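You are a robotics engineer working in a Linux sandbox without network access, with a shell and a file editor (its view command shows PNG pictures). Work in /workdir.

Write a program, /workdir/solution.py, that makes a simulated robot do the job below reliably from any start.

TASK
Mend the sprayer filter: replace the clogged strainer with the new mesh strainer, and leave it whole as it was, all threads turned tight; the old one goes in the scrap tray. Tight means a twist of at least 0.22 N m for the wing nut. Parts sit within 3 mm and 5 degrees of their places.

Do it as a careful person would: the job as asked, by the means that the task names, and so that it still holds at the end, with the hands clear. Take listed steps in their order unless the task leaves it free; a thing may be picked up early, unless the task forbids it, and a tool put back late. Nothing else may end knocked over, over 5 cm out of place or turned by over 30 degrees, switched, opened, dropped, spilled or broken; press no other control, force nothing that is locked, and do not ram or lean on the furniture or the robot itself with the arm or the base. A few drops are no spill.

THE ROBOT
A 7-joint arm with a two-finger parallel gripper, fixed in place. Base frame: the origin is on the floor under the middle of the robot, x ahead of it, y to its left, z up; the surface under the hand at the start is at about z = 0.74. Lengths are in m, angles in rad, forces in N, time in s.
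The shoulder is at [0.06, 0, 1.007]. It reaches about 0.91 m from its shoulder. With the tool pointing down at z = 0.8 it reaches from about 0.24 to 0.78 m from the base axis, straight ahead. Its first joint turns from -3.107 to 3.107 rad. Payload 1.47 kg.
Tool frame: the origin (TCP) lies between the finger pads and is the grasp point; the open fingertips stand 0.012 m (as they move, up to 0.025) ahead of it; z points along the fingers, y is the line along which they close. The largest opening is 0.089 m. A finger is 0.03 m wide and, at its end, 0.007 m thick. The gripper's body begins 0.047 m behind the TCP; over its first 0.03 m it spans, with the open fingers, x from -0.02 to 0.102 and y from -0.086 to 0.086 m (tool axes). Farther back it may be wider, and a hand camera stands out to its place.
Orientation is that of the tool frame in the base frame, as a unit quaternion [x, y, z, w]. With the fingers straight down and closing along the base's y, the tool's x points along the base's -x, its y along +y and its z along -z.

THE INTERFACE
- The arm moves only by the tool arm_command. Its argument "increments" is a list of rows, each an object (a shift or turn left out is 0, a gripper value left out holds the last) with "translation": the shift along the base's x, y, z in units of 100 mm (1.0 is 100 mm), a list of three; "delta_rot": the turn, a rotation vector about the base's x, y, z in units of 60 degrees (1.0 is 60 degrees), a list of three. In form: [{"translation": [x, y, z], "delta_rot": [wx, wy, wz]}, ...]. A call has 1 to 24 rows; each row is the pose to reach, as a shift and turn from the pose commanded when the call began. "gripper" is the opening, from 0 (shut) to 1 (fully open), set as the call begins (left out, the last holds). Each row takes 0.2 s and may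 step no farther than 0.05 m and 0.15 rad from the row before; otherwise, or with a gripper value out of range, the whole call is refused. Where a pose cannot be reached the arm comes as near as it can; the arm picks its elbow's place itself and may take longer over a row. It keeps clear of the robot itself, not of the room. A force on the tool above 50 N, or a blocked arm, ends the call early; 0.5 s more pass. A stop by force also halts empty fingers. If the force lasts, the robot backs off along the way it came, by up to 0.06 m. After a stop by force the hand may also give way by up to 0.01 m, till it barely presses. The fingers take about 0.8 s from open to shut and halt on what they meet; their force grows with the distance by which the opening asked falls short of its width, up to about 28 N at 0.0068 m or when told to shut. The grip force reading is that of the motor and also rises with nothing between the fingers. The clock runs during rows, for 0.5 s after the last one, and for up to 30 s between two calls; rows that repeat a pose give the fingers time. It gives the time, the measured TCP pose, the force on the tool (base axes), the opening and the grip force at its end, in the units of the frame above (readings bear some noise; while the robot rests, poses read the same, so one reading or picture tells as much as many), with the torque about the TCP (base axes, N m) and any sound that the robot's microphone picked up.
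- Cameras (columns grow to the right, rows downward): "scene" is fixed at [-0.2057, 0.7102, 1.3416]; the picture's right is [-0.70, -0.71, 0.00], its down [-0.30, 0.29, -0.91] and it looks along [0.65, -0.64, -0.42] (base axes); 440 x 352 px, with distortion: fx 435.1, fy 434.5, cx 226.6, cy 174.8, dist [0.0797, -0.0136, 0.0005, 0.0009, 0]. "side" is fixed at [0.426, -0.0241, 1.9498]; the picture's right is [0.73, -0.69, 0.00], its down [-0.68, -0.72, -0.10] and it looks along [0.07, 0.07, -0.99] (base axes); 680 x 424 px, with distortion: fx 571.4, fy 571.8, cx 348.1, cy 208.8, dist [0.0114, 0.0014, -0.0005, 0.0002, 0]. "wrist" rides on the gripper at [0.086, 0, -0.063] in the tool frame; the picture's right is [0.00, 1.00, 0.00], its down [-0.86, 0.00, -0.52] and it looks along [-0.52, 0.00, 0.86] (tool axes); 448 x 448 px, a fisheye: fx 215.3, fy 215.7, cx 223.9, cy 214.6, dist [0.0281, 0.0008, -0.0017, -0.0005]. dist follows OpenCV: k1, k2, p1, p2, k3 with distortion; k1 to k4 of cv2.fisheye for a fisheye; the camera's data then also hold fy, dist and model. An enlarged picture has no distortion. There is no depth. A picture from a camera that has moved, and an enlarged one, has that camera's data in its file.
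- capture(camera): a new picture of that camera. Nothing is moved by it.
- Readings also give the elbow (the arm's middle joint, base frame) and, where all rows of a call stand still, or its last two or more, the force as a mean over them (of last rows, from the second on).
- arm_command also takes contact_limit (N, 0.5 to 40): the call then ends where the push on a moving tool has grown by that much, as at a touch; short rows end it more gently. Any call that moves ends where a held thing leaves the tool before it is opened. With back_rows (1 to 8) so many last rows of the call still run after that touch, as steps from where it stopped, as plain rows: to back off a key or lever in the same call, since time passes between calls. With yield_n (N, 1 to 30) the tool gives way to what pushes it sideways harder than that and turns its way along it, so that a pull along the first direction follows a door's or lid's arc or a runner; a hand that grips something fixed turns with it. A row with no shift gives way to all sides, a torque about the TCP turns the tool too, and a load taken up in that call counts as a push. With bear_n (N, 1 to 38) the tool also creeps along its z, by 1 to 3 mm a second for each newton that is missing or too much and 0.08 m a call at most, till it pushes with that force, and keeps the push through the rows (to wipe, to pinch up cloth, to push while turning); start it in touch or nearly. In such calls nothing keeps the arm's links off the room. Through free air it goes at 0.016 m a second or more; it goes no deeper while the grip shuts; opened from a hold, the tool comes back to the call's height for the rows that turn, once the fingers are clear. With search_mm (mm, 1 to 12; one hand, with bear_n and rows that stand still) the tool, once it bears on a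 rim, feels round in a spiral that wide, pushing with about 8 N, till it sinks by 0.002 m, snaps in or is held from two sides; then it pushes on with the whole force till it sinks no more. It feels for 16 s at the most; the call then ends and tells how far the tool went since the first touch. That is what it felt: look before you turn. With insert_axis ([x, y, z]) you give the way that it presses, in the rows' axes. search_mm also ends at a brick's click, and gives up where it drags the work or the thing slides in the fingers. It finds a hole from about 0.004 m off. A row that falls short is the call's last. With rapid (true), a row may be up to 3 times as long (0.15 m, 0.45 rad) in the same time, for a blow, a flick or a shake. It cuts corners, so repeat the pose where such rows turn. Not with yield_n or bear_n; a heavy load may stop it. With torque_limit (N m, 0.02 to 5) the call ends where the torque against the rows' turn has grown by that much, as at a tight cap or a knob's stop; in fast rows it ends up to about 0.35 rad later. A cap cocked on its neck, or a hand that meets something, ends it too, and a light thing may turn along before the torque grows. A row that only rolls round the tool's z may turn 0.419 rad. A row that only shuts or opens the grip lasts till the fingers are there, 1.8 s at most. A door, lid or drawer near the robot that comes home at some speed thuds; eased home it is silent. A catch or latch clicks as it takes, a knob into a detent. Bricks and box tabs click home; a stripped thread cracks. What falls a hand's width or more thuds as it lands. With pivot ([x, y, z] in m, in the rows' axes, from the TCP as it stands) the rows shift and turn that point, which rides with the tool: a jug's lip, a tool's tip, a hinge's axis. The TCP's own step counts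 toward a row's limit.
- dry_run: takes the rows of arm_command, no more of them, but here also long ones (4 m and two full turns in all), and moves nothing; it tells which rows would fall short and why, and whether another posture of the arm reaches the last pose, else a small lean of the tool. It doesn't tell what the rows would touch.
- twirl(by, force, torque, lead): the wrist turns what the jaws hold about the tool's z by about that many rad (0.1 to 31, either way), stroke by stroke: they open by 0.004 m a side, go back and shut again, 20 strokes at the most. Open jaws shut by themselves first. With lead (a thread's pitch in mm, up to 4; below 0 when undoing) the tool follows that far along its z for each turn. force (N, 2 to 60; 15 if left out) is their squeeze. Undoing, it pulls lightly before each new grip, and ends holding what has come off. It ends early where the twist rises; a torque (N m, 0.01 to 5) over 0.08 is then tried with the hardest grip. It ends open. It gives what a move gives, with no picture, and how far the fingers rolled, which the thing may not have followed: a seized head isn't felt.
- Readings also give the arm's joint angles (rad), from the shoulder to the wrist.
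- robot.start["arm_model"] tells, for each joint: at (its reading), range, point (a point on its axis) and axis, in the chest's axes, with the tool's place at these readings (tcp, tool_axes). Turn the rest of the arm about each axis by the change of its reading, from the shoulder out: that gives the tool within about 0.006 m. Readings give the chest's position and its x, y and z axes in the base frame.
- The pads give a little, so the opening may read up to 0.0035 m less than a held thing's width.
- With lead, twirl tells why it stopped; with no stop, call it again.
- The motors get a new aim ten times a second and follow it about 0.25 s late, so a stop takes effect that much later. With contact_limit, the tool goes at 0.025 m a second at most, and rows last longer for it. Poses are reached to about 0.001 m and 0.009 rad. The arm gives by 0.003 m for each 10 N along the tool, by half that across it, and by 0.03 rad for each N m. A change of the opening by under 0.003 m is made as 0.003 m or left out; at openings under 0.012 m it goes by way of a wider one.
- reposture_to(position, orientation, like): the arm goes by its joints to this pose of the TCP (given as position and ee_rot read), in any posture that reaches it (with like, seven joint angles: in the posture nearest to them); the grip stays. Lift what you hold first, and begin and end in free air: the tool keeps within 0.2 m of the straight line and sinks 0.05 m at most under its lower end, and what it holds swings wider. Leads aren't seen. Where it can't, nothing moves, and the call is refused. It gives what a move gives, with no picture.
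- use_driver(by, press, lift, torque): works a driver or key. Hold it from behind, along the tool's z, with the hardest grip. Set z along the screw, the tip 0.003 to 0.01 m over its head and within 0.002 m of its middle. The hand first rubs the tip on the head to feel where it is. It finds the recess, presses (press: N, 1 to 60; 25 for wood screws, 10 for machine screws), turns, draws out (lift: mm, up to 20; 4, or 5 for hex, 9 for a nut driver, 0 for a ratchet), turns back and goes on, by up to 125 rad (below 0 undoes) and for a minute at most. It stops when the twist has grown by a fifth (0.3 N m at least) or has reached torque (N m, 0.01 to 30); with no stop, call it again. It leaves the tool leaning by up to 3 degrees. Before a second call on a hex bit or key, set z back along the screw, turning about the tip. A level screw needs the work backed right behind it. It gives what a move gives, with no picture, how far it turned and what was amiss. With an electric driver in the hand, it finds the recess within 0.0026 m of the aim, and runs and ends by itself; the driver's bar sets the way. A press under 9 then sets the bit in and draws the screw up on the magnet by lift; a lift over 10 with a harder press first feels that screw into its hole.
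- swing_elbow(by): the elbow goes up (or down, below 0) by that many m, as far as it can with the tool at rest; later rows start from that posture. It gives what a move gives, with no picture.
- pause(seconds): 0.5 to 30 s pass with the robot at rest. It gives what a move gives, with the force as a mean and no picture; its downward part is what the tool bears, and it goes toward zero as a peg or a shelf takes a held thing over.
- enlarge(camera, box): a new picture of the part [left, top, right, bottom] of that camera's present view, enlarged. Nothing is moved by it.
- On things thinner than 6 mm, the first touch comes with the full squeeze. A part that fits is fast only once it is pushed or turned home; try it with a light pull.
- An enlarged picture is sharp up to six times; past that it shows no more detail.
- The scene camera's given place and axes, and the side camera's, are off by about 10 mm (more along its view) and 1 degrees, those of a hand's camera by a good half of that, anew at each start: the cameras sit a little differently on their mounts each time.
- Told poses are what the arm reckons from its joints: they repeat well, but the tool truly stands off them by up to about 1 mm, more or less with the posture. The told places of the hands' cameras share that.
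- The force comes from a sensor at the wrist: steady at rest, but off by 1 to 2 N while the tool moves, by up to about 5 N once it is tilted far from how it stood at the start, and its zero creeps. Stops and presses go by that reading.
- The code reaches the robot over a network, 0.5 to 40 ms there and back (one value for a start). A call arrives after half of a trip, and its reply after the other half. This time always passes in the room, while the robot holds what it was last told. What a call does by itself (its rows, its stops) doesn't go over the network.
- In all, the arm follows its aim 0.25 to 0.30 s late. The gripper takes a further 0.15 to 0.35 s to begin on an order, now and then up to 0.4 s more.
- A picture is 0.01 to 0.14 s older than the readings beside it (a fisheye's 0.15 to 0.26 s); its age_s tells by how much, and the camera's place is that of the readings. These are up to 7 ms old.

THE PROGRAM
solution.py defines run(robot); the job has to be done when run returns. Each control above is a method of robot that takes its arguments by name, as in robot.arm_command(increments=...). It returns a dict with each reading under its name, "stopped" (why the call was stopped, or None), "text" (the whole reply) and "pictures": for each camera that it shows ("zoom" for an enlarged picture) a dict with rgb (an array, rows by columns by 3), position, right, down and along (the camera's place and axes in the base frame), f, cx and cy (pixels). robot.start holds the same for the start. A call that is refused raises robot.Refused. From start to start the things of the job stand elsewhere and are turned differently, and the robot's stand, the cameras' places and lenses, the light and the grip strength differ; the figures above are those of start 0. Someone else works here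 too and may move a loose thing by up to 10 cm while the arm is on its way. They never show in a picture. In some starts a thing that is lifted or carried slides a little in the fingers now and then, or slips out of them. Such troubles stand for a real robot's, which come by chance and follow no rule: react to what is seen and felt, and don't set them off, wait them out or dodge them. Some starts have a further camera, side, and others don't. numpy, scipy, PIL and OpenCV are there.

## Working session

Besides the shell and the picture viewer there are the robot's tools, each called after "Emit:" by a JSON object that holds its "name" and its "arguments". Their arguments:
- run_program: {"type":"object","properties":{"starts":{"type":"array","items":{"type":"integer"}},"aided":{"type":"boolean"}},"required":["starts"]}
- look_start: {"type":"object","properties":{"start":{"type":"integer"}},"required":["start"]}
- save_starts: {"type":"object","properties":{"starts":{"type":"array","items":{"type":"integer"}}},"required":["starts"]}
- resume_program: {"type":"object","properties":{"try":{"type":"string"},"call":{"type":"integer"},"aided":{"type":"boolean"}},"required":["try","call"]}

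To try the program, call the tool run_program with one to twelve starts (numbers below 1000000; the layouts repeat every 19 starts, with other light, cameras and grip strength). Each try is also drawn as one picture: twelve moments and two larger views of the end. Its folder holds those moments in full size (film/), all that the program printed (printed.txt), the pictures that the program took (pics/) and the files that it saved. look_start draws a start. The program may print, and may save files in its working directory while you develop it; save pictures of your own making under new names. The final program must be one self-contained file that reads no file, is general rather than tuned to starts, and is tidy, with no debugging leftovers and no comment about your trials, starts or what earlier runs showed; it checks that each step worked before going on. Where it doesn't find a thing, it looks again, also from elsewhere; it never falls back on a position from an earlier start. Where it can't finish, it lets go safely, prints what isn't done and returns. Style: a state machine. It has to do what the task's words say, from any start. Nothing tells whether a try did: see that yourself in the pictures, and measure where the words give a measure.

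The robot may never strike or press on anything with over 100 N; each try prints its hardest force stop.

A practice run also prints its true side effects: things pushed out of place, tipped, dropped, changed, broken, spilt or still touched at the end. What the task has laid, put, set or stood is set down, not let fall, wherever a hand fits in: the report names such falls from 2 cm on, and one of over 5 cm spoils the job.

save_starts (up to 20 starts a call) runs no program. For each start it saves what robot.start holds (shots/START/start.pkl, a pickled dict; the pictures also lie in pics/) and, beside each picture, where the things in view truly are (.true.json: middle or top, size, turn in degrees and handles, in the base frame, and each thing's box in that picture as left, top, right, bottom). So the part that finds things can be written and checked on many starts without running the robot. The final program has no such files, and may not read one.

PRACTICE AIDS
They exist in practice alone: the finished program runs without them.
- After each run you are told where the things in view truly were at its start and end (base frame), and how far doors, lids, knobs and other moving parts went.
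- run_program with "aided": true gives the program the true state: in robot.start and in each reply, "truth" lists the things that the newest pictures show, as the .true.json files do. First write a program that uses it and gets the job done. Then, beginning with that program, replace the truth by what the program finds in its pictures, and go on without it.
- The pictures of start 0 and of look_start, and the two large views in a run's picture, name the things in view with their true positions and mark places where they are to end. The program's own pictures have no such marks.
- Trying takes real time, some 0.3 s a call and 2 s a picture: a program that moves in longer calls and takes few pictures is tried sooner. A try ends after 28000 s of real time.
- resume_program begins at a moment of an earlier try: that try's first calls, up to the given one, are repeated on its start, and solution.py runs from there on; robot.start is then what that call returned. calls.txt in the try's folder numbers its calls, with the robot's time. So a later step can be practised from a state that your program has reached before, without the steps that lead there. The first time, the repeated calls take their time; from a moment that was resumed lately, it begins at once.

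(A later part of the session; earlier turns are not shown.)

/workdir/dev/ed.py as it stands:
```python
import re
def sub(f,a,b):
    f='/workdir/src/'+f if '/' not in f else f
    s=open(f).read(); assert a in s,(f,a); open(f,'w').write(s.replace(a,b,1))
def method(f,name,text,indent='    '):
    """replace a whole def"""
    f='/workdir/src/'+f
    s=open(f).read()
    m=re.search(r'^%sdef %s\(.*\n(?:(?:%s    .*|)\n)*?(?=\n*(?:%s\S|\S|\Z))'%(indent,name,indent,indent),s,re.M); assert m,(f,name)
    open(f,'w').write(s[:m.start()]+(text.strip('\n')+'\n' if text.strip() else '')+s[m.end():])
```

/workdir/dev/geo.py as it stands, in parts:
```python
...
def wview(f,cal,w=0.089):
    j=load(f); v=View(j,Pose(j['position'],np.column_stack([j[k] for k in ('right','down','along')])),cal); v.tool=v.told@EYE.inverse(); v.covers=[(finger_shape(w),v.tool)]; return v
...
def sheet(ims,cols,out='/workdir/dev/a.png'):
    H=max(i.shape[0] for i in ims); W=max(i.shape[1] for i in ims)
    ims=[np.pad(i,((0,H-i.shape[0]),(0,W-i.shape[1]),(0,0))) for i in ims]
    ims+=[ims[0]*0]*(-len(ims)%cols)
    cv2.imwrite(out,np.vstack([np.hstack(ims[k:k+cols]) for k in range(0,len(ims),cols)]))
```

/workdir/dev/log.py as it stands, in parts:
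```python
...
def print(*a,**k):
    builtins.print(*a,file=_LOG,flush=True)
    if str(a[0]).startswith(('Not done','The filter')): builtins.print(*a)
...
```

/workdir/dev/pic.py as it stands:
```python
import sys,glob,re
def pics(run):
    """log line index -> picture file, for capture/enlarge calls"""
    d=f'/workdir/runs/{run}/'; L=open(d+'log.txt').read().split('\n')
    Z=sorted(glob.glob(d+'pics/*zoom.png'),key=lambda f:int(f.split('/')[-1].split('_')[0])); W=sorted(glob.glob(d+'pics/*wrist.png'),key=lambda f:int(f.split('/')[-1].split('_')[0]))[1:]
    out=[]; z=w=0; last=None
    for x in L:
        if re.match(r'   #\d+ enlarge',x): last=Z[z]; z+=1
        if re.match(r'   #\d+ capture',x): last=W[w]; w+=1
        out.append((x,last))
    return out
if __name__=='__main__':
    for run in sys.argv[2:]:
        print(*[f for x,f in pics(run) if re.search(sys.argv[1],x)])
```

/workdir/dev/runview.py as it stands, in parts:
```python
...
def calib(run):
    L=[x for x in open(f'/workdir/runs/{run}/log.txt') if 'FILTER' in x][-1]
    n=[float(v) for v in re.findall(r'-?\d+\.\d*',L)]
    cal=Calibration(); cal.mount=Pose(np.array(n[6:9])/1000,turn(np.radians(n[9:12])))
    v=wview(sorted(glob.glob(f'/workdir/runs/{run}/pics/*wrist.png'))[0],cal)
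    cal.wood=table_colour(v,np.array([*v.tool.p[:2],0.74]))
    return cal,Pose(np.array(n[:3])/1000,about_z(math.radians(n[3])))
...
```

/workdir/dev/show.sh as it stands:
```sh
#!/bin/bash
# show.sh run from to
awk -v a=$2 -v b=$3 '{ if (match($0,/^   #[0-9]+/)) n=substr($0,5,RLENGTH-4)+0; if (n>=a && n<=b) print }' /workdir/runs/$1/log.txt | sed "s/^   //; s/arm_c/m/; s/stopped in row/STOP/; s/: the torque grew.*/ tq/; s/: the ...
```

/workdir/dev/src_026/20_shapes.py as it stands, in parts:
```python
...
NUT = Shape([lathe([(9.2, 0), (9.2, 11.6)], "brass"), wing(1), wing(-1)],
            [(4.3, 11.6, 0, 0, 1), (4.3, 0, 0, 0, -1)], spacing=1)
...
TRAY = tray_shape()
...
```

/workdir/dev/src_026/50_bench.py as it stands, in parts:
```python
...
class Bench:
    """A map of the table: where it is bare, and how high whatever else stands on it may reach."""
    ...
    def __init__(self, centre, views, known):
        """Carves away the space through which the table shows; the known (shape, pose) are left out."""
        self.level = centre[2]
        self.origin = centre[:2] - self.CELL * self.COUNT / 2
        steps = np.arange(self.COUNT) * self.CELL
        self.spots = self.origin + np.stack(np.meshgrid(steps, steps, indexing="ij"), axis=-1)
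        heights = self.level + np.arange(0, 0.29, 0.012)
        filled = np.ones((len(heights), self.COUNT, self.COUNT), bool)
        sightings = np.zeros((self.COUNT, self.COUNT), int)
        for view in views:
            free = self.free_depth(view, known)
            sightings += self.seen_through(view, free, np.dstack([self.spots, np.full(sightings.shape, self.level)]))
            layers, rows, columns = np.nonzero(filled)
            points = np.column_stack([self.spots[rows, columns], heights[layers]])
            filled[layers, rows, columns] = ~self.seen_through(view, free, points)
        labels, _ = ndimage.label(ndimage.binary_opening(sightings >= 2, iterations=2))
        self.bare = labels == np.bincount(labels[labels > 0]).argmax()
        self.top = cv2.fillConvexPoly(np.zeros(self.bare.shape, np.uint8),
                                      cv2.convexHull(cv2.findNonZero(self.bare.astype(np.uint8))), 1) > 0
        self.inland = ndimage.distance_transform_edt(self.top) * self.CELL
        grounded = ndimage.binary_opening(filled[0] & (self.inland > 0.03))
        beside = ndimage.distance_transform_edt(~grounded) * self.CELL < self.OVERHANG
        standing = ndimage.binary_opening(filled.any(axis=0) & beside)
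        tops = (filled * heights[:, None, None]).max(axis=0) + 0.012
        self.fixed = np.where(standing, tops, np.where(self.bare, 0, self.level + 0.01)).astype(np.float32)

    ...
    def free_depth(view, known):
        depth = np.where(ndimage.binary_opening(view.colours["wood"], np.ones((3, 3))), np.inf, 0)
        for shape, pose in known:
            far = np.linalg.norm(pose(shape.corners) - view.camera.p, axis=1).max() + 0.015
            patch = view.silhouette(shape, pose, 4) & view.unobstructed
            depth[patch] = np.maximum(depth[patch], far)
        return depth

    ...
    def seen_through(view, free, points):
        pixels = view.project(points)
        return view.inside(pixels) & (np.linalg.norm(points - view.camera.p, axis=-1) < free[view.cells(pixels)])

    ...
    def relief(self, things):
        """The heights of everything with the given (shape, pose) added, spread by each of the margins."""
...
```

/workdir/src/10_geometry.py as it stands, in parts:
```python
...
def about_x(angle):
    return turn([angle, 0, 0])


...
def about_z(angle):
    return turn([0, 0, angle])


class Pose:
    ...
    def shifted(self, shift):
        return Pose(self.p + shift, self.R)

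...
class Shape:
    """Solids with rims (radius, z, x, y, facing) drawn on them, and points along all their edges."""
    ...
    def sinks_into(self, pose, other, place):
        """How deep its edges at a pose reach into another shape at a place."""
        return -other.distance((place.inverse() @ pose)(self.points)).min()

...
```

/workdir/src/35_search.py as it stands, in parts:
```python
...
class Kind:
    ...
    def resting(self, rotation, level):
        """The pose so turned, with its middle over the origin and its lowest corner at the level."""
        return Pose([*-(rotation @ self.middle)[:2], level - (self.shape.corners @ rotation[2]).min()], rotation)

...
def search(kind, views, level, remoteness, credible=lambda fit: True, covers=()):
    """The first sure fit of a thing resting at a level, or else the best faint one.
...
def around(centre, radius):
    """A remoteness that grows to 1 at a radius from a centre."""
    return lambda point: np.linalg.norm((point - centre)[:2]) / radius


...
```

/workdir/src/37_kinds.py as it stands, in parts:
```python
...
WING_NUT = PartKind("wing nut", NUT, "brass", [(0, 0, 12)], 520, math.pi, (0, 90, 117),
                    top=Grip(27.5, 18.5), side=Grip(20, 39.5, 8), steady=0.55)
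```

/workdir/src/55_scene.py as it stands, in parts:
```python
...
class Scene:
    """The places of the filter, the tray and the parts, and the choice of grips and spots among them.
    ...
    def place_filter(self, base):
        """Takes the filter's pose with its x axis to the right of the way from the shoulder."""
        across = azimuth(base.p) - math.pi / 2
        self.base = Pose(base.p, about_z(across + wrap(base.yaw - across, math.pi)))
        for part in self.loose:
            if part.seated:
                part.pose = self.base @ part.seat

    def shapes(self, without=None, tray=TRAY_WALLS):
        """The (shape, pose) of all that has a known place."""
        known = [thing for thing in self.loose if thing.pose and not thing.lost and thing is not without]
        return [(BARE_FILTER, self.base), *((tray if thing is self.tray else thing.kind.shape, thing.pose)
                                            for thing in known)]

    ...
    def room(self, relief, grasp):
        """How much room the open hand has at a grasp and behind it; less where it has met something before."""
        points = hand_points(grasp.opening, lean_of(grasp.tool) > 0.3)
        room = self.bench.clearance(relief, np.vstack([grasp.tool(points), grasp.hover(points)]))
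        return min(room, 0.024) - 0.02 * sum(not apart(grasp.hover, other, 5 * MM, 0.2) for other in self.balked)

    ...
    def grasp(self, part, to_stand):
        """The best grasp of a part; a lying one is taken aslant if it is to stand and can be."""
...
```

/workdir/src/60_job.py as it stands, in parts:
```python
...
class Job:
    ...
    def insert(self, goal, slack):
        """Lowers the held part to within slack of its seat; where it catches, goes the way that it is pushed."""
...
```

```bash
cd /workdir && dev/show.sh 028_start12 280 292 200; echo ...; dev/show.sh 028_start12 314 331 200;  echo ...; dev/show.sh 028_start12 378 392 200
```

```text
#280 t476 m21 (513.4 390.9 1082.7 y-7.7 t0.2) F [ 0. -0.1 0.1] Tz 0.0 w42.0 {g: np.float64(0.472)} 
#281 t481 m20 (666.8 140.0 886.8 y-74.9 t25.6) F [ 0.1 -0.2 0.2] Tz 0.0 [-0.1 1.4 0.5 1.2 1.2] w42.0 {g: np.float64(0.472)} 
#282 t482 m1 (667.1 139.9 853.7 y-74.9 t25.5) F [ 0. 0.2 -0.5] Tz -0.01 [-0. 1.4 0.5 1.2 1.1] w41.6 {cl: 8, g: np.float64(0.472)} 
 SIGHT mesh strainer loose (658.9 176.1 739.5 y0.0 t0.0) d(tool) [ 0.1 -1.2 0.2] q 0.82 0.86 
 GRASP mesh strainer ROUGH (661.7 165.4 801.4 y-75.0 t25.8) span 28 off 3 room 6
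#285 t484 m1 (668.1 140.7 853.9 y-74.9 t25.5) F [ 0. 0.4 -0.3] Tz -0.01 [-0. 1.4 0.5 1.2 1.1] w41.6 
#286 t488 m15 (660.9 165.8 800.9 y-74.9 t25.5) F [0. 0.1 0. ] Tz -0.01 [-0. 1.5 0.5 1.1 1.1] w41.6 {cl: 5} 
#287 t490 m1 (661.1 165.3 801.0 y-74.9 t25.6) F [0.1 0.2 0.1] Tz -0.01 [-0. 1.5 0.5 1.1 1.1] w27.9 {g: 0.0} 
#288 t491 m3 (661.7 165.5 821.8 y-74.9 t25.5) F [-0.2 -0.2 -0.2] Tz -0.02 [-0. 1.5 0.5 1.1 1.2] w27.9 
 HOLD mesh strainer d [ 0.8 0.3 -0.6] rot [ 0.1 -1.7 -0. ] q 0.82
STATE PARK mesh strainer #290
#291 t496 m21 (661.5 165.1 1084.9 y-74.7 t25.6) F [ 0. -0.4 0. ] Tz -0.01 [-0. 0.8 0.5 1.7 1.4] w0.0 STOP 9: the held thing left the tool; the commanded pose is now the measured one [(heard, thud)]
 TROUBLE PARK Slipped mesh strainer #291
STATE RECOVER mesh strainer #291
#292 t496 m1 (661.6 165.1 1084.8 y-74.7 t25.6) F [ 0. -0.1 -0.2] Tz -0.01 [-0. 0.8 0.5 1.7 1.4] w0.0 {g: 0.0} 
STATE SEEK mesh strainer #292
...
 SIGHT mesh strainer loose (712.6 21.8 753.5 y-72.7 t90.0) d(tool) [-1.1 0.8 0.6] q 0.79 0.81 
 GRASP mesh strainer (676.3 10.5 766.3 y17.3 t0.0) span 28 off 0 room 24
#316 t542 m1 (676.9 10.6 812.4 y17.1 t0.3) F [-0.2 0.3 0.3] Tz -0.01 w41.6 
#317 t544 m12 (676.8 10.3 766.6 y17.1 t0.3) F [-0.3 0.5 0.5] Tz -0.01 w41.6 {cl: 5} 
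#318 t546 m1 (676.8 10.2 766.7 y17.1 t0.3) F [-0.3 0.4 0.4] Tz 0.0 w27.5 {g: 0.0} 
#319 t547 m3 (676.3 10.2 786.4 y17.1 t0.3) F [-0.3 0.1 -0.1] Tz -0.01 w27.5 
 HOLD mesh strainer d [ 0.3 0.3 -0.5] rot [ 0. 0.2 -0. ] q 0.82
STATE PARK mesh strainer #321
#322 t553 m16 (611.4 80.9 891.7 y-60.0 t0.0) F [-0.2 0. 0.3] Tz -0.02 w27.5 
#323 t556 m3 (611.2 81.4 811.5 y-60.0 t0.0) F [-0.5 0.3 -0.2] Tz -0.01 w27.5 {cl: 8} 
 HOLD mesh strainer d [ 0.2 0.2 -0.5] rot [0. 0.1 0. ] q 0.85
#326 t560 m8 (614.2 82.0 786.1 y-60.0 t0.3) F [1.5 0.1 3.9] Tz -0.02 w20.0 {cl: 4} STOP 8 touch
 TROUBLE PARK Slipped mesh strainer #326
STATE RECOVER mesh strainer #326
#327 t561 m1 (613.3 81.7 786.0 y-60.0 t0.3) F [1.7 0.3 3.9] Tz -0.05 w20.0 {g: 0.0} 
 HOLD mesh strainer d [-0.2 0.2 20.4] rot [-0. -0.1 0. ] q 0.81
 SHIFTED mesh strainer #329
STATE PARK mesh strainer #329
#330 t567 m21 (333.4 360.0 1025.7 y-19.1 t0.3) F [ 0. 0.4 -0.1] Tz -0.01 w0.0 STOP 21: the held thing left the tool; the commanded pose is now the measured one [(heard, thud, thud)]
 TROUBLE PARK Slipped mesh strainer #330
STATE RECOVER mesh strainer #330
#331 t568 m1 (333.4 360.0 1025.6 y-19.1 t0.2) F [ 0.2 0.3 -0.2] Tz -0.01 w0.0 {g: 0.0} 
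STATE SEEK mesh strainer #331
...
#378 t660 m1 (604.6 66.7 765.5 y-30.1 t0.1) F [-0.1 0.2 0.3] Tz 0.0 w88.9 {g: 1.0} 
#379 t662 m4 (604.5 67.6 812.1 y-30.1 t0.2) F [-0.5 0. 0.3] Tz -0.02 w88.9 
STATE PICK mesh strainer #379
 GRASP mesh strainer (599.2 43.3 769.0 y59.9 t130.2) span 28 off 10 room 24
#380 t667 m21 (577.5 7.3 891.5 y60.1 t144.4) F [-0.3 1.2 -1. ] Tz -0.04 [ 1.4 2.2 -0.4 0.6 -0.9] w42.0 {g: np.float64(0.472)} 
#381 t668 m3 (577.6 6.9 891.8 y60.0 t130.2) F [-0.8 -0.1 -0.4] Tz -0.08 [ 1.4 2.3 -0.4 0.5 -1.1] w42.0 {g: np.float64(0.472)} 
#382 t672 m3 (577.3 6.6 803.7 y60.2 t130.4) F [-0.2 -0.1 -0.4] Tz -0.03 [ 1.2 2.3 -0.5 0.3 -1.2] w42.0 {cl: 8, g: np.float64(0.472)} 
 SIGHT mesh strainer loose (631.8 95.8 753.5 y149.9 t90.0) d(tool) [-0.3 1.9 -0.2] q 0.43 0.42 
 GRASP mesh strainer (600.7 42.0 769.0 y59.9 t130.2) span 28 off 10 room 24
#385 t674 m1 (578.9 5.0 804.2 y60.2 t130.4) F [-0.5 0.2 -0.4] Tz -0.07 [ 1.2 2.3 -0.5 0.3 -1.2] w42.0 
#386 t677 m14 (600.5 40.9 768.8 y60.2 t130.4) F [ 0. -0.4 0.1] Tz 0.02 [ 1.1 2.2 -0.5 0.2 -1.1] w42.0 {cl: 5} 
#387 t679 m1 (600.5 40.9 768.8 y60.2 t130.4) F [-0.2 -0.3 -0.2] Tz -0.02 [ 1.1 2.2 -0.5 0.2 -1.1] w27.5 {g: 0.0} 
#388 t680 m3 (600.1 41.1 789.1 y60.0 t130.4) F [-1.1 -0.8 2.5] Tz -0.01 [ 1.1 2.2 -0.5 0.2 -1.1] w20.5 
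 TROUBLE PICK Slipped mesh strainer #388
STATE RECOVER mesh strainer #388
#389 t681 m1 (601.1 41.8 793.8 y60.5 t130.0) F [-1.2 0.4 8. ] Tz -0.02 [ 1.1 2.2 -0.5 0.2 -1.1] w0.0 {g: 0.0} 
STATE SEEK mesh strainer #389
#390 t682 m21 (599.8 40.8 863.6 y60.0 t130.5) F [ 0.1 -0.2 -0.5] Tz 0.0 [ 1.3 2.3 -0.4 0.3 -1.1] w0.0 STOP 3: the held thing left the tool; the commanded pose is now the measured one 
#391 t684 m5 (599.6 40.8 903.7 y60.2 t130.4) F [ 0. 0. -0.5] Tz -0.01 [ 1.4 2.2 -0.4 0.4 -1. ] w0.0 
 TROUBLE SEEK Surprise mesh strainer #391
STATE SEEK mesh strainer #391
#392 t688 m21 (612.0 61.7 1049.6 y119.4 t0.1) F [-0.6 0.4 0. ] Tz -0.01 w0.0 
```

```bash
cd /workdir && ls runs/028_start7 runs/028_start7/pics | head -30; cat dev/runview.py dev/geo.py dev/mont.py; python3 dev/mont.py dev/a.png 3 440 runs/028_start{7,12,14}/map.png
```

```text
runs/028_start7:
calls.txt
film
film.png
log.txt
map.png
pics
printed.txt
solution.py

runs/028_start7/pics:
000_scene.json
000_scene.png
000_side.json
000_side.png
000_wrist.json
000_wrist.png
006_wrist.json
006_wrist.png
010_wrist.json
010_wrist.png
013_wrist.json
013_wrist.png
017_wrist.json
017_wrist.png
020_wrist.json
020_wrist.png
024_wrist.json
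024_wrist.png
029_zoom.json
exec(open('/workdir/dev/geo.py').read())
import re
sys.path.insert(0,'/workdir/dev')
from pic import pics
def calib(run):
    L=[x for x in open(f'/workdir/runs/{run}/log.txt') if 'FILTER' in x][-1]
    n=[float(v) for v in re.findall(r'-?\d+\.\d*',L)]
    cal=Calibration(); cal.mount=Pose(np.array(n[6:9])/1000,turn(np.radians(n[9:12])))
    v=wview(sorted(glob.glob(f'/workdir/runs/{run}/pics/*wrist.png'))[0],cal)
    cal.wood=table_colour(v,np.array([*v.tool.p[:2],0.74]))
    return cal,Pose(np.array(n[:3])/1000,about_z(math.radians(n[3])))
def events(run,pat,count):
    P=pics(run)
    for i,(x,f) in enumerate(P):
        if re.search(pat,x):
            fs=[]
            for y,f in P[:i+1][::-1]:
                if f not in fs: fs.append(f)
                if len(fs)==count: break
            w=[float(m.group(1)) for y,_ in P[:i] for m in [re.search(r' w(\d+\.\d)',y)] if m][-1]
            yield x,fs[::-1],round(w/1000,3)
def posed(x,kind):
    n=[float(v) for v in re.findall(r'-?\d+\.\d*',x)]
    p=np.array(n[:3])/1000
    if 'mid' in x:
        z=unit(np.array(n[5:8])/1000-p)
        R=righting(z,0).T
        return Pose(p,R)
    return Pose(p,about_z(math.radians(n[3]))@about_x(math.radians(n[4])))
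import json,glob,sys,pickle,time,os
for f in sorted(glob.glob('/workdir/src/*.py')): exec(compile(open(f).read(),f,'exec'))
np.set_printoptions(precision=4,suppress=True,linewidth=170)
def load(f):
    j=json.load(open(f[:-4]+'.json')); j['rgb']=cv2.imread(f)[:,:,::-1].copy(); return j
EYE=Pose([0.086,0,-0.063],np.array([[0,1,0],[-0.8572,0,-0.515],[-0.515,0,0.8572]]).T)
def wview(f,cal,w=0.089):
    j=load(f); v=View(j,Pose(j['position'],np.column_stack([j[k] for k in ('right','down','along')])),cal); v.tool=v.told@EYE.inverse(); v.covers=[(finger_shape(w),v.tool)]; return v
def truth(s):
    s%=19
    th={}
    for c in ('side','scene','wrist'):
        for f in glob.glob(f'/workdir/shots/{s}/pics/000_{c}.true.json'):
            for t in json.load(open(f))['things']: th.setdefault(t['name'],{}).update(t)
    P=lambda t:Pose([*t.get('centre',t.get('top'))[:2],0.74],about_z(math.radians(t['yaw'])))
    out={k:P(t) for k,t in th.items()}
    t=th['mesh strainer']
    if t['centre'][2]<0.76:
        R=about_z(math.radians(t['yaw']))@about_y(math.pi/2); out['mesh strainer']=Pose(np.array(t['centre'])-R[:,2]*0.038,R)
    return out
def draw(view,items,scale=2,covers=()):
    im=cv2.resize(view.rgb[:,:,::-1].astype(np.uint8),None,fx=scale,fy=scale,interpolation=cv2.INTER_CUBIC)
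    for shape,pose in items:
        pts,_=shape.outline(pose,view.camera.p,[*view.covers,*covers])
        for u,v in view.project(pose(pts)):
            if abs(u)<2000 and abs(v)<2000: cv2.circle(im,(int((u+0.5)*scale*16-8),int((v+0.5)*scale*16-8)),12,(255,0,255),-1,cv2.LINE_AA,4)
    return im
def sheet(ims,cols,out='/workdir/dev/a.png'):
    H=max(i.shape[0] for i in ims); W=max(i.shape[1] for i in ims)
    ims=[np.pad(i,((0,H-i.shape[0]),(0,W-i.shape[1]),(0,0))) for i in ims]
    ims+=[ims[0]*0]*(-len(ims)%cols)
    cv2.imwrite(out,np.vstack([np.hstack(ims[k:k+cols]) for k in range(0,len(ims),cols)]))
import cv2,sys,glob,numpy as np,os
# usage: mont.py out cols height files...
out=sys.argv[1]; cols=int(sys.argv[2]); H=int(sys.argv[3]); fs=sys.argv[4:]
ims=[]
for f in fs:
    i=cv2.imread(f); i=cv2.resize(i,(int(i.shape[1]*H/i.shape[0]),H),interpolation=cv2.INTER_CUBIC)
    cv2.putText(i,os.path.basename(f)[:-4],(3,14),0,0.5,(0,255,255),1); ims.append(i)
rows=[np.hstack(ims[k:k+cols]) for k in range(0,len(ims),cols)]
W=max(r.shape[1] for r in rows)
cv2.imwrite(out,np.vstack([np.pad(r,((0,0),(0,W-r.shape[1]),(0,0))) for r in rows]))
```

View /workdir/dev/a.png

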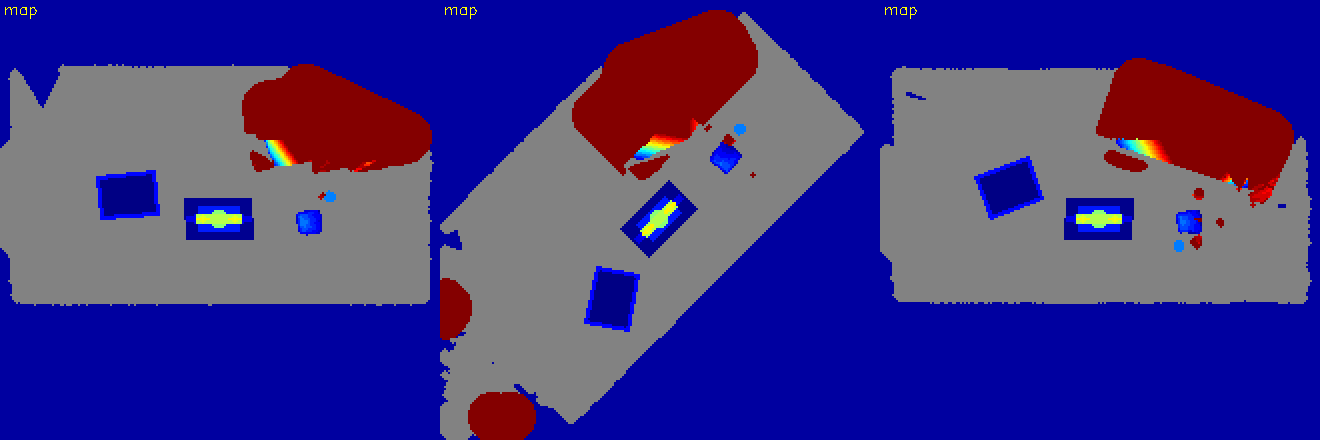

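```bash
cd /workdir && python3 - <<'E'
import sys; sys.path.insert(0,'dev')
from ed import *
sub('src/50_bench.py','''        standing = ndimage.binary_opening(filled.any(axis=0) & beside)
''','''        filled = ndimage.binary_propagation(filled & grounded & (heights == self.level)[:, None, None],
                                            np.ones((3, 3, 3)), filled & beside)
        standing = ndimage.binary_opening(filled.any(axis=0))
''')
E
cat > dev/t16.py <<'E'
exec(open('/workdir/dev/runview.py').read())
def scene_of(run):
    cal,base=calib(run)
    sc=Scene(); sc.place_filter(base)
    fs=sorted(glob.glob(f'/workdir/runs/{run}/pics/*wrist.png'))[1:7]
    sc.survey=[wview(f,cal) for f in fs]
    for th in (sc.new,sc.tray):
        th.pose=search(th.kind,sc.survey,sc.level,around(base.p,1.0)).pose
    for th in sc.loose: th.home=th.middle
    sc.bench=Bench(base.p,sc.survey,sc.shapes(tray=TRAY))
    return sc,cal
def mapim(sc):
    H=sc.bench.relief(sc.shapes())[0]
    im=cv2.applyColorMap(np.clip((H-0.74)/0.3*255,0,255).astype(np.uint8),cv2.COLORMAP_JET); im[H==0]=130
    return im[::-1,::-1]
if __name__=='__main__':
    ims=[]
    for run in sys.argv[1:]:
        sc,cal=scene_of(run); g=sc.grasp(sc.new,True)
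        rel=sc.bench.relief(sc.shapes(without=sc.new))
        print(run,g.grip is None,'%.0f'%(1000*sc.room(rel,g)),flush=True); ims.append(np.ascontiguousarray(mapim(sc)))
    sheet(ims,6)
E
ls runs | grep -E "start3$"; python3 dev/t16.py 028_start{0,1,2,5,7,8,10,12,13,14,17,18} 026_start{15,16,23,101,104,106}
```

```text
016_start3
018_start3
023_start3
024_start3
028_start0 False 24
028_start1 False 24
028_start2 False 24
028_start5 False 24
028_start7 False 12
028_start8 False 18
028_start10 False 23
028_start12 False 18
028_start13 False 12
028_start14 False 24
028_start17 False 24
028_start18 False 24
026_start15 False 24
026_start16 False 6
026_start23 False 8
026_start101 False 18
026_start104 False 6
026_start106 False 24
```

View /workdir/dev/a.png

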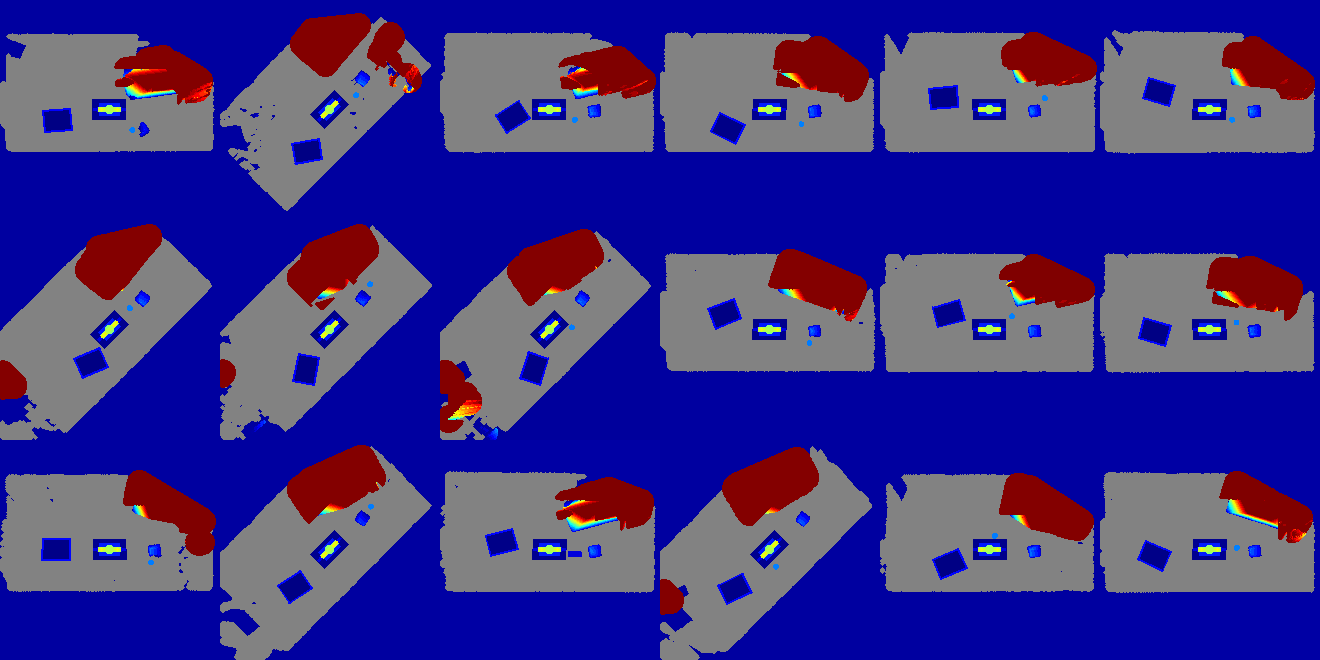

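```bash
cd /workdir && cat > dev/t17.py <<'E'
__name__='x'
exec(open('/workdir/dev/t16.py').read())
rng=np.random.default_rng(0)
for run in sys.argv[1:]:
    sc,cal=scene_of(run)
    nut=sc.nuts[0]; nut.seated=False
    res=collections.defaultdict(list)
    n=0
    while n<60:
        x,y=rng.uniform(-0.1,0.1),rng.uniform(-0.075,0.075)
        where,z=('block',0.046) if abs(x)<0.058 and abs(y)<0.03 else ('plate',0.005) if abs(x)<0.095 and abs(y)<0.055 else ('table',0)
        R=about_z(rng.uniform(0,7))@about_x(rng.choice(WING_NUT.tilts))
        pose=sc.base@WING_NUT.resting(R,z).shifted([x,y,0])
        nut.pose=pose
        for p in sc.stack[1:]: p.pose=sc.base@p.seat
        if max(max(Shape.sinks_into(NUT,pose,*o),Shape.sinks_into(*o,NUT,pose)) for o in sc.shapes(nut))>0.002: continue
        n+=1; row=[]
        for bare in (0,1):
            for p in sc.stack[1:]: p.pose=None if bare else sc.base@p.seat
            try:
                g=sc.grasp(nut,True); row.append(round(1000*sc.room(sc.bench.relief(sc.shapes(without=nut)),g)))
            except Stuck: row.append(None)
        res[where].append((round(x*1000),round(y*1000),*row))
    for k,v in res.items(): print(run,k,len(v),'closed ok',sum(r[2] is not None and r[2]>-4 for r in v),'bare ok',sum(r[3] is not None and r[3]>-4 for r in v),[r for r in v if r[2] is None or r[2]<-3])
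E
time python3 dev/t17.py 028_start8 028_start1
```

```text
028_start8 plate 29 closed ok 8 bare ok 19 [(46, -49, -28, -28), (-75, 26, -17, -17), (88, -20, -18, -14), (78, 48, -16, 0), (78, -41, -10, 0), (-37, -48, -25, -25), (50, 54, -27, 0), (49, 53, None, 0), (41, 48, None, -26), (37, 49, None, None), (80, -24, -10, -10), (89, -51, -9, 0), (92, 32, -17, 0), (78, 20, None, -22), (-5, -53, None, 0), (47, 54, -26, -21), (-7, 49, -25, -21), (91, 32, -20, 0), (52, 53, None, 0), (69, -55, -7, 4), (-36, -52, -27, 0)]
028_start8 table 16 closed ok 14 bare ok 16 [(17, -69, -28, -3), (45, -63, None, 0)]
028_start8 block 15 closed ok 5 bare ok 14 [(37, 23, None, 0), (46, 17, None, 0), (35, -27, None, None), (54, 11, None, 3), (36, -20, None, 0), (-32, -30, None, 4), (52, 17, None, 0), (-54, 23, None, 6), (-46, 26, None, 6), (35, 24, None, 0)]
028_start1 plate 41 closed ok 16 bare ok 28 [(84, -32, -13, 0), (83, 41, None, 2), (-85, -18, -14, -14), (31, -48, None, -28), (36, 51, None, None), (93, 22, -18, -18), (-85, 40, -13, 5), (-65, 49, None, 0), (87, 28, None, 0), (82, 49, None, 4), (-85, 27, -17, 0), (13, 54, None, -21), (11, -47, -27, 0), (-13, 52, None, -21), (-57, 52, None, 0), (-27, 54, None, None), (90, -28, -12, -9), (-72, 45, None, 0), (-88, 15, -18, 0), (-73, 50, None, 0), (-84, 20, -17, -17), (81, 46, None, -21), (-26, 52, None, None), (-36, 51, None, None), (40, 49, None, -21)]
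028_start1 table 12 closed ok 9 bare ok 12 [(-12, 74, None, 0), (-59, 70, None, 0), (-52, 71, None, -1)]
028_start1 block 7 closed ok 0 bare ok 7 [(-46, -19, None, 6), (36, -15, None, 0), (-33, 28, None, 0), (-33, -24, None, 0), (38, 28, None, 0), (52, 5, None, 5), (41, -20, None, 0)]
real	0m40.157s
user	0m40.687s
sys	0m0.416s
```

```bash
cd /workdir && cat dev/ed.py && python3 - <<'E'
import sys; sys.path.insert(0,'dev')
from ed import *
f='src/50_bench.py'
method(f,'__init__','''
    def __init__(self, centre):
        self.level = centre[2]
        self.origin = centre[:2] - self.CELL * self.COUNT / 2
        steps = np.arange(self.COUNT) * self.CELL
        self.spots = self.origin + np.stack(np.meshgrid(steps, steps, indexing="ij"), axis=-1)
        self.heights = self.level + np.arange(0, 0.29, 0.012)
        self.filled = np.ones((len(self.heights), self.COUNT, self.COUNT), bool)
        self.sightings = np.zeros((self.COUNT, self.COUNT), int)
        self.bare = self.top = self.inland = self.fixed = None

    def carve(self, views, known):
        """Carves away the space through which the table shows; the known (shape, pose) are left out."""
        table = np.dstack([self.spots, np.full(self.sightings.shape, self.level)])
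        for view in views:
            free = self.free_depth(view, known)
            self.sightings += self.seen_through(view, free, table)
            layers, rows, columns = np.nonzero(self.filled)
            points = np.column_stack([self.spots[rows, columns], self.heights[layers]])
            self.filled[layers, rows, columns] = ~self.seen_through(view, free, points)
        labels, _ = ndimage.label(ndimage.binary_opening(self.sightings >= 2, iterations=2))
        self.bare = labels == np.bincount(labels[labels > 0]).argmax()
        self.top = cv2.fillConvexPoly(np.zeros(self.bare.shape, np.uint8),
                                      cv2.convexHull(cv2.findNonZero(self.bare.astype(np.uint8))), 1) > 0
        self.inland = ndimage.distance_transform_edt(self.top) * self.CELL
        feet = np.zeros_like(self.filled)
        feet[0] = ndimage.binary_opening(self.filled[0] & (self.inland > 0.03))
        beside = ndimage.distance_transform_edt(~feet[0]) * self.CELL < self.OVERHANG
        standing = ndimage.binary_propagation(feet, np.ones((3, 3, 3)), self.filled & beside)
        tops = (standing * self.heights[:, None, None]).max(axis=0) + 0.012
        flat = np.where(self.bare, 0, self.level + 0.01)
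        self.fixed = np.where(ndimage.binary_opening(standing.any(axis=0)), tops, flat).astype(np.float32)
''')
E
sed -n 14,60p src/50_bench.py
```

```text
import re
def sub(f,a,b):
    f='/workdir/src/'+f if '/' not in f else f
    s=open(f).read(); assert a in s,(f,a); open(f,'w').write(s.replace(a,b,1))
def method(f,name,text,indent='    '):
    """replace a whole def"""
    f='/workdir/src/'+f
    s=open(f).read()
    m=re.search(r'^%sdef %s\(.*\n(?:(?:%s    .*|)\n)*?(?=\n*(?:%s\S|\S|\Z))'%(indent,name,indent,indent),s,re.M); assert m,(f,name)
    open(f,'w').write(s[:m.start()]+(text.strip('\n')+'\n' if text.strip() else '')+s[m.end():])
class Bench:
    """A map of the table: where it is bare, and how high whatever else stands on it may reach."""

    CELL, COUNT = 6 * MM, 220
    MARGINS = (0, 1, 2, 3, 4, 6, 8)
    OVERHANG, HEADROOM = 0.07, 0.125

    def __init__(self, centre, views, known):
        """Carves away the space through which the table shows; the known (shape, pose) are left out."""
        self.level = centre[2]
        self.origin = centre[:2] - self.CELL * self.COUNT / 2
        steps = np.arange(self.COUNT) * self.CELL
        self.spots = self.origin + np.stack(np.meshgrid(steps, steps, indexing="ij"), axis=-1)
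        heights = self.level + np.arange(0, 0.29, 0.012)
        filled = np.ones((len(heights), self.COUNT, self.COUNT), bool)
        sightings = np.zeros((self.COUNT, self.COUNT), int)
        for view in views:
            free = self.free_depth(view, known)
            sightings += self.seen_through(view, free, np.dstack([self.spots, np.full(sightings.shape, self.level)]))
            layers, rows, columns = np.nonzero(filled)
            points = np.column_stack([self.spots[rows, columns], heights[layers]])
            filled[layers, rows, columns] = ~self.seen_through(view, free, points)
        labels, _ = ndimage.label(ndimage.binary_opening(sightings >= 2, iterations=2))
        self.bare = labels == np.bincount(labels[labels > 0]).argmax()
        self.top = cv2.fillConvexPoly(np.zeros(self.bare.shape, np.uint8),
                                      cv2.convexHull(cv2.findNonZero(self.bare.astype(np.uint8))), 1) > 0
        self.inland = ndimage.distance_transform_edt(self.top) * self.CELL
        grounded = ndimage.binary_opening(filled[0] & (self.inland > 0.03))
        beside = ndimage.distance_transform_edt(~grounded) * self.CELL < self.OVERHANG
        filled = ndimage.binary_propagation(filled & grounded & (heights == self.level)[:, None, None],
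                                            np.ones((3, 3, 3)), filled & beside)
        standing = ndimage.binary_opening(filled.any(axis=0))
        tops = (filled * heights[:, None, None]).max(axis=0) + 0.012
        self.fixed = np.where(standing, tops, np.where(self.bare, 0, self.level + 0.01)).astype(np.float32)

    @staticmethod
    def free_depth(view, known):
        depth = np.where(ndimage.binary_opening(view.colours["wood"], np.ones((3, 3))), np.inf, 0)
        for shape, pose in known:
            far = np.linalg.norm(pose(shape.corners) - view.camera.p, axis=1).max() + 0.015
            patch = view.silhouette(shape, pose, 4) & view.unobstructed
            depth[patch] = np.maximum(depth[patch], far)
        return depth

    @staticmethod
    def seen_through(view, free, points):
        pixels = view.project(points)Traceback (most recent call last):
  File "<stdin>", line 4, in <module>
  File "/workdir/dev/ed.py", line 8, in method
    s=open(f).read()
      ~~~~^^^
FileNotFoundError: [Errno 2] No such file or directory: '/workdir/src/src/50_bench.py'
```

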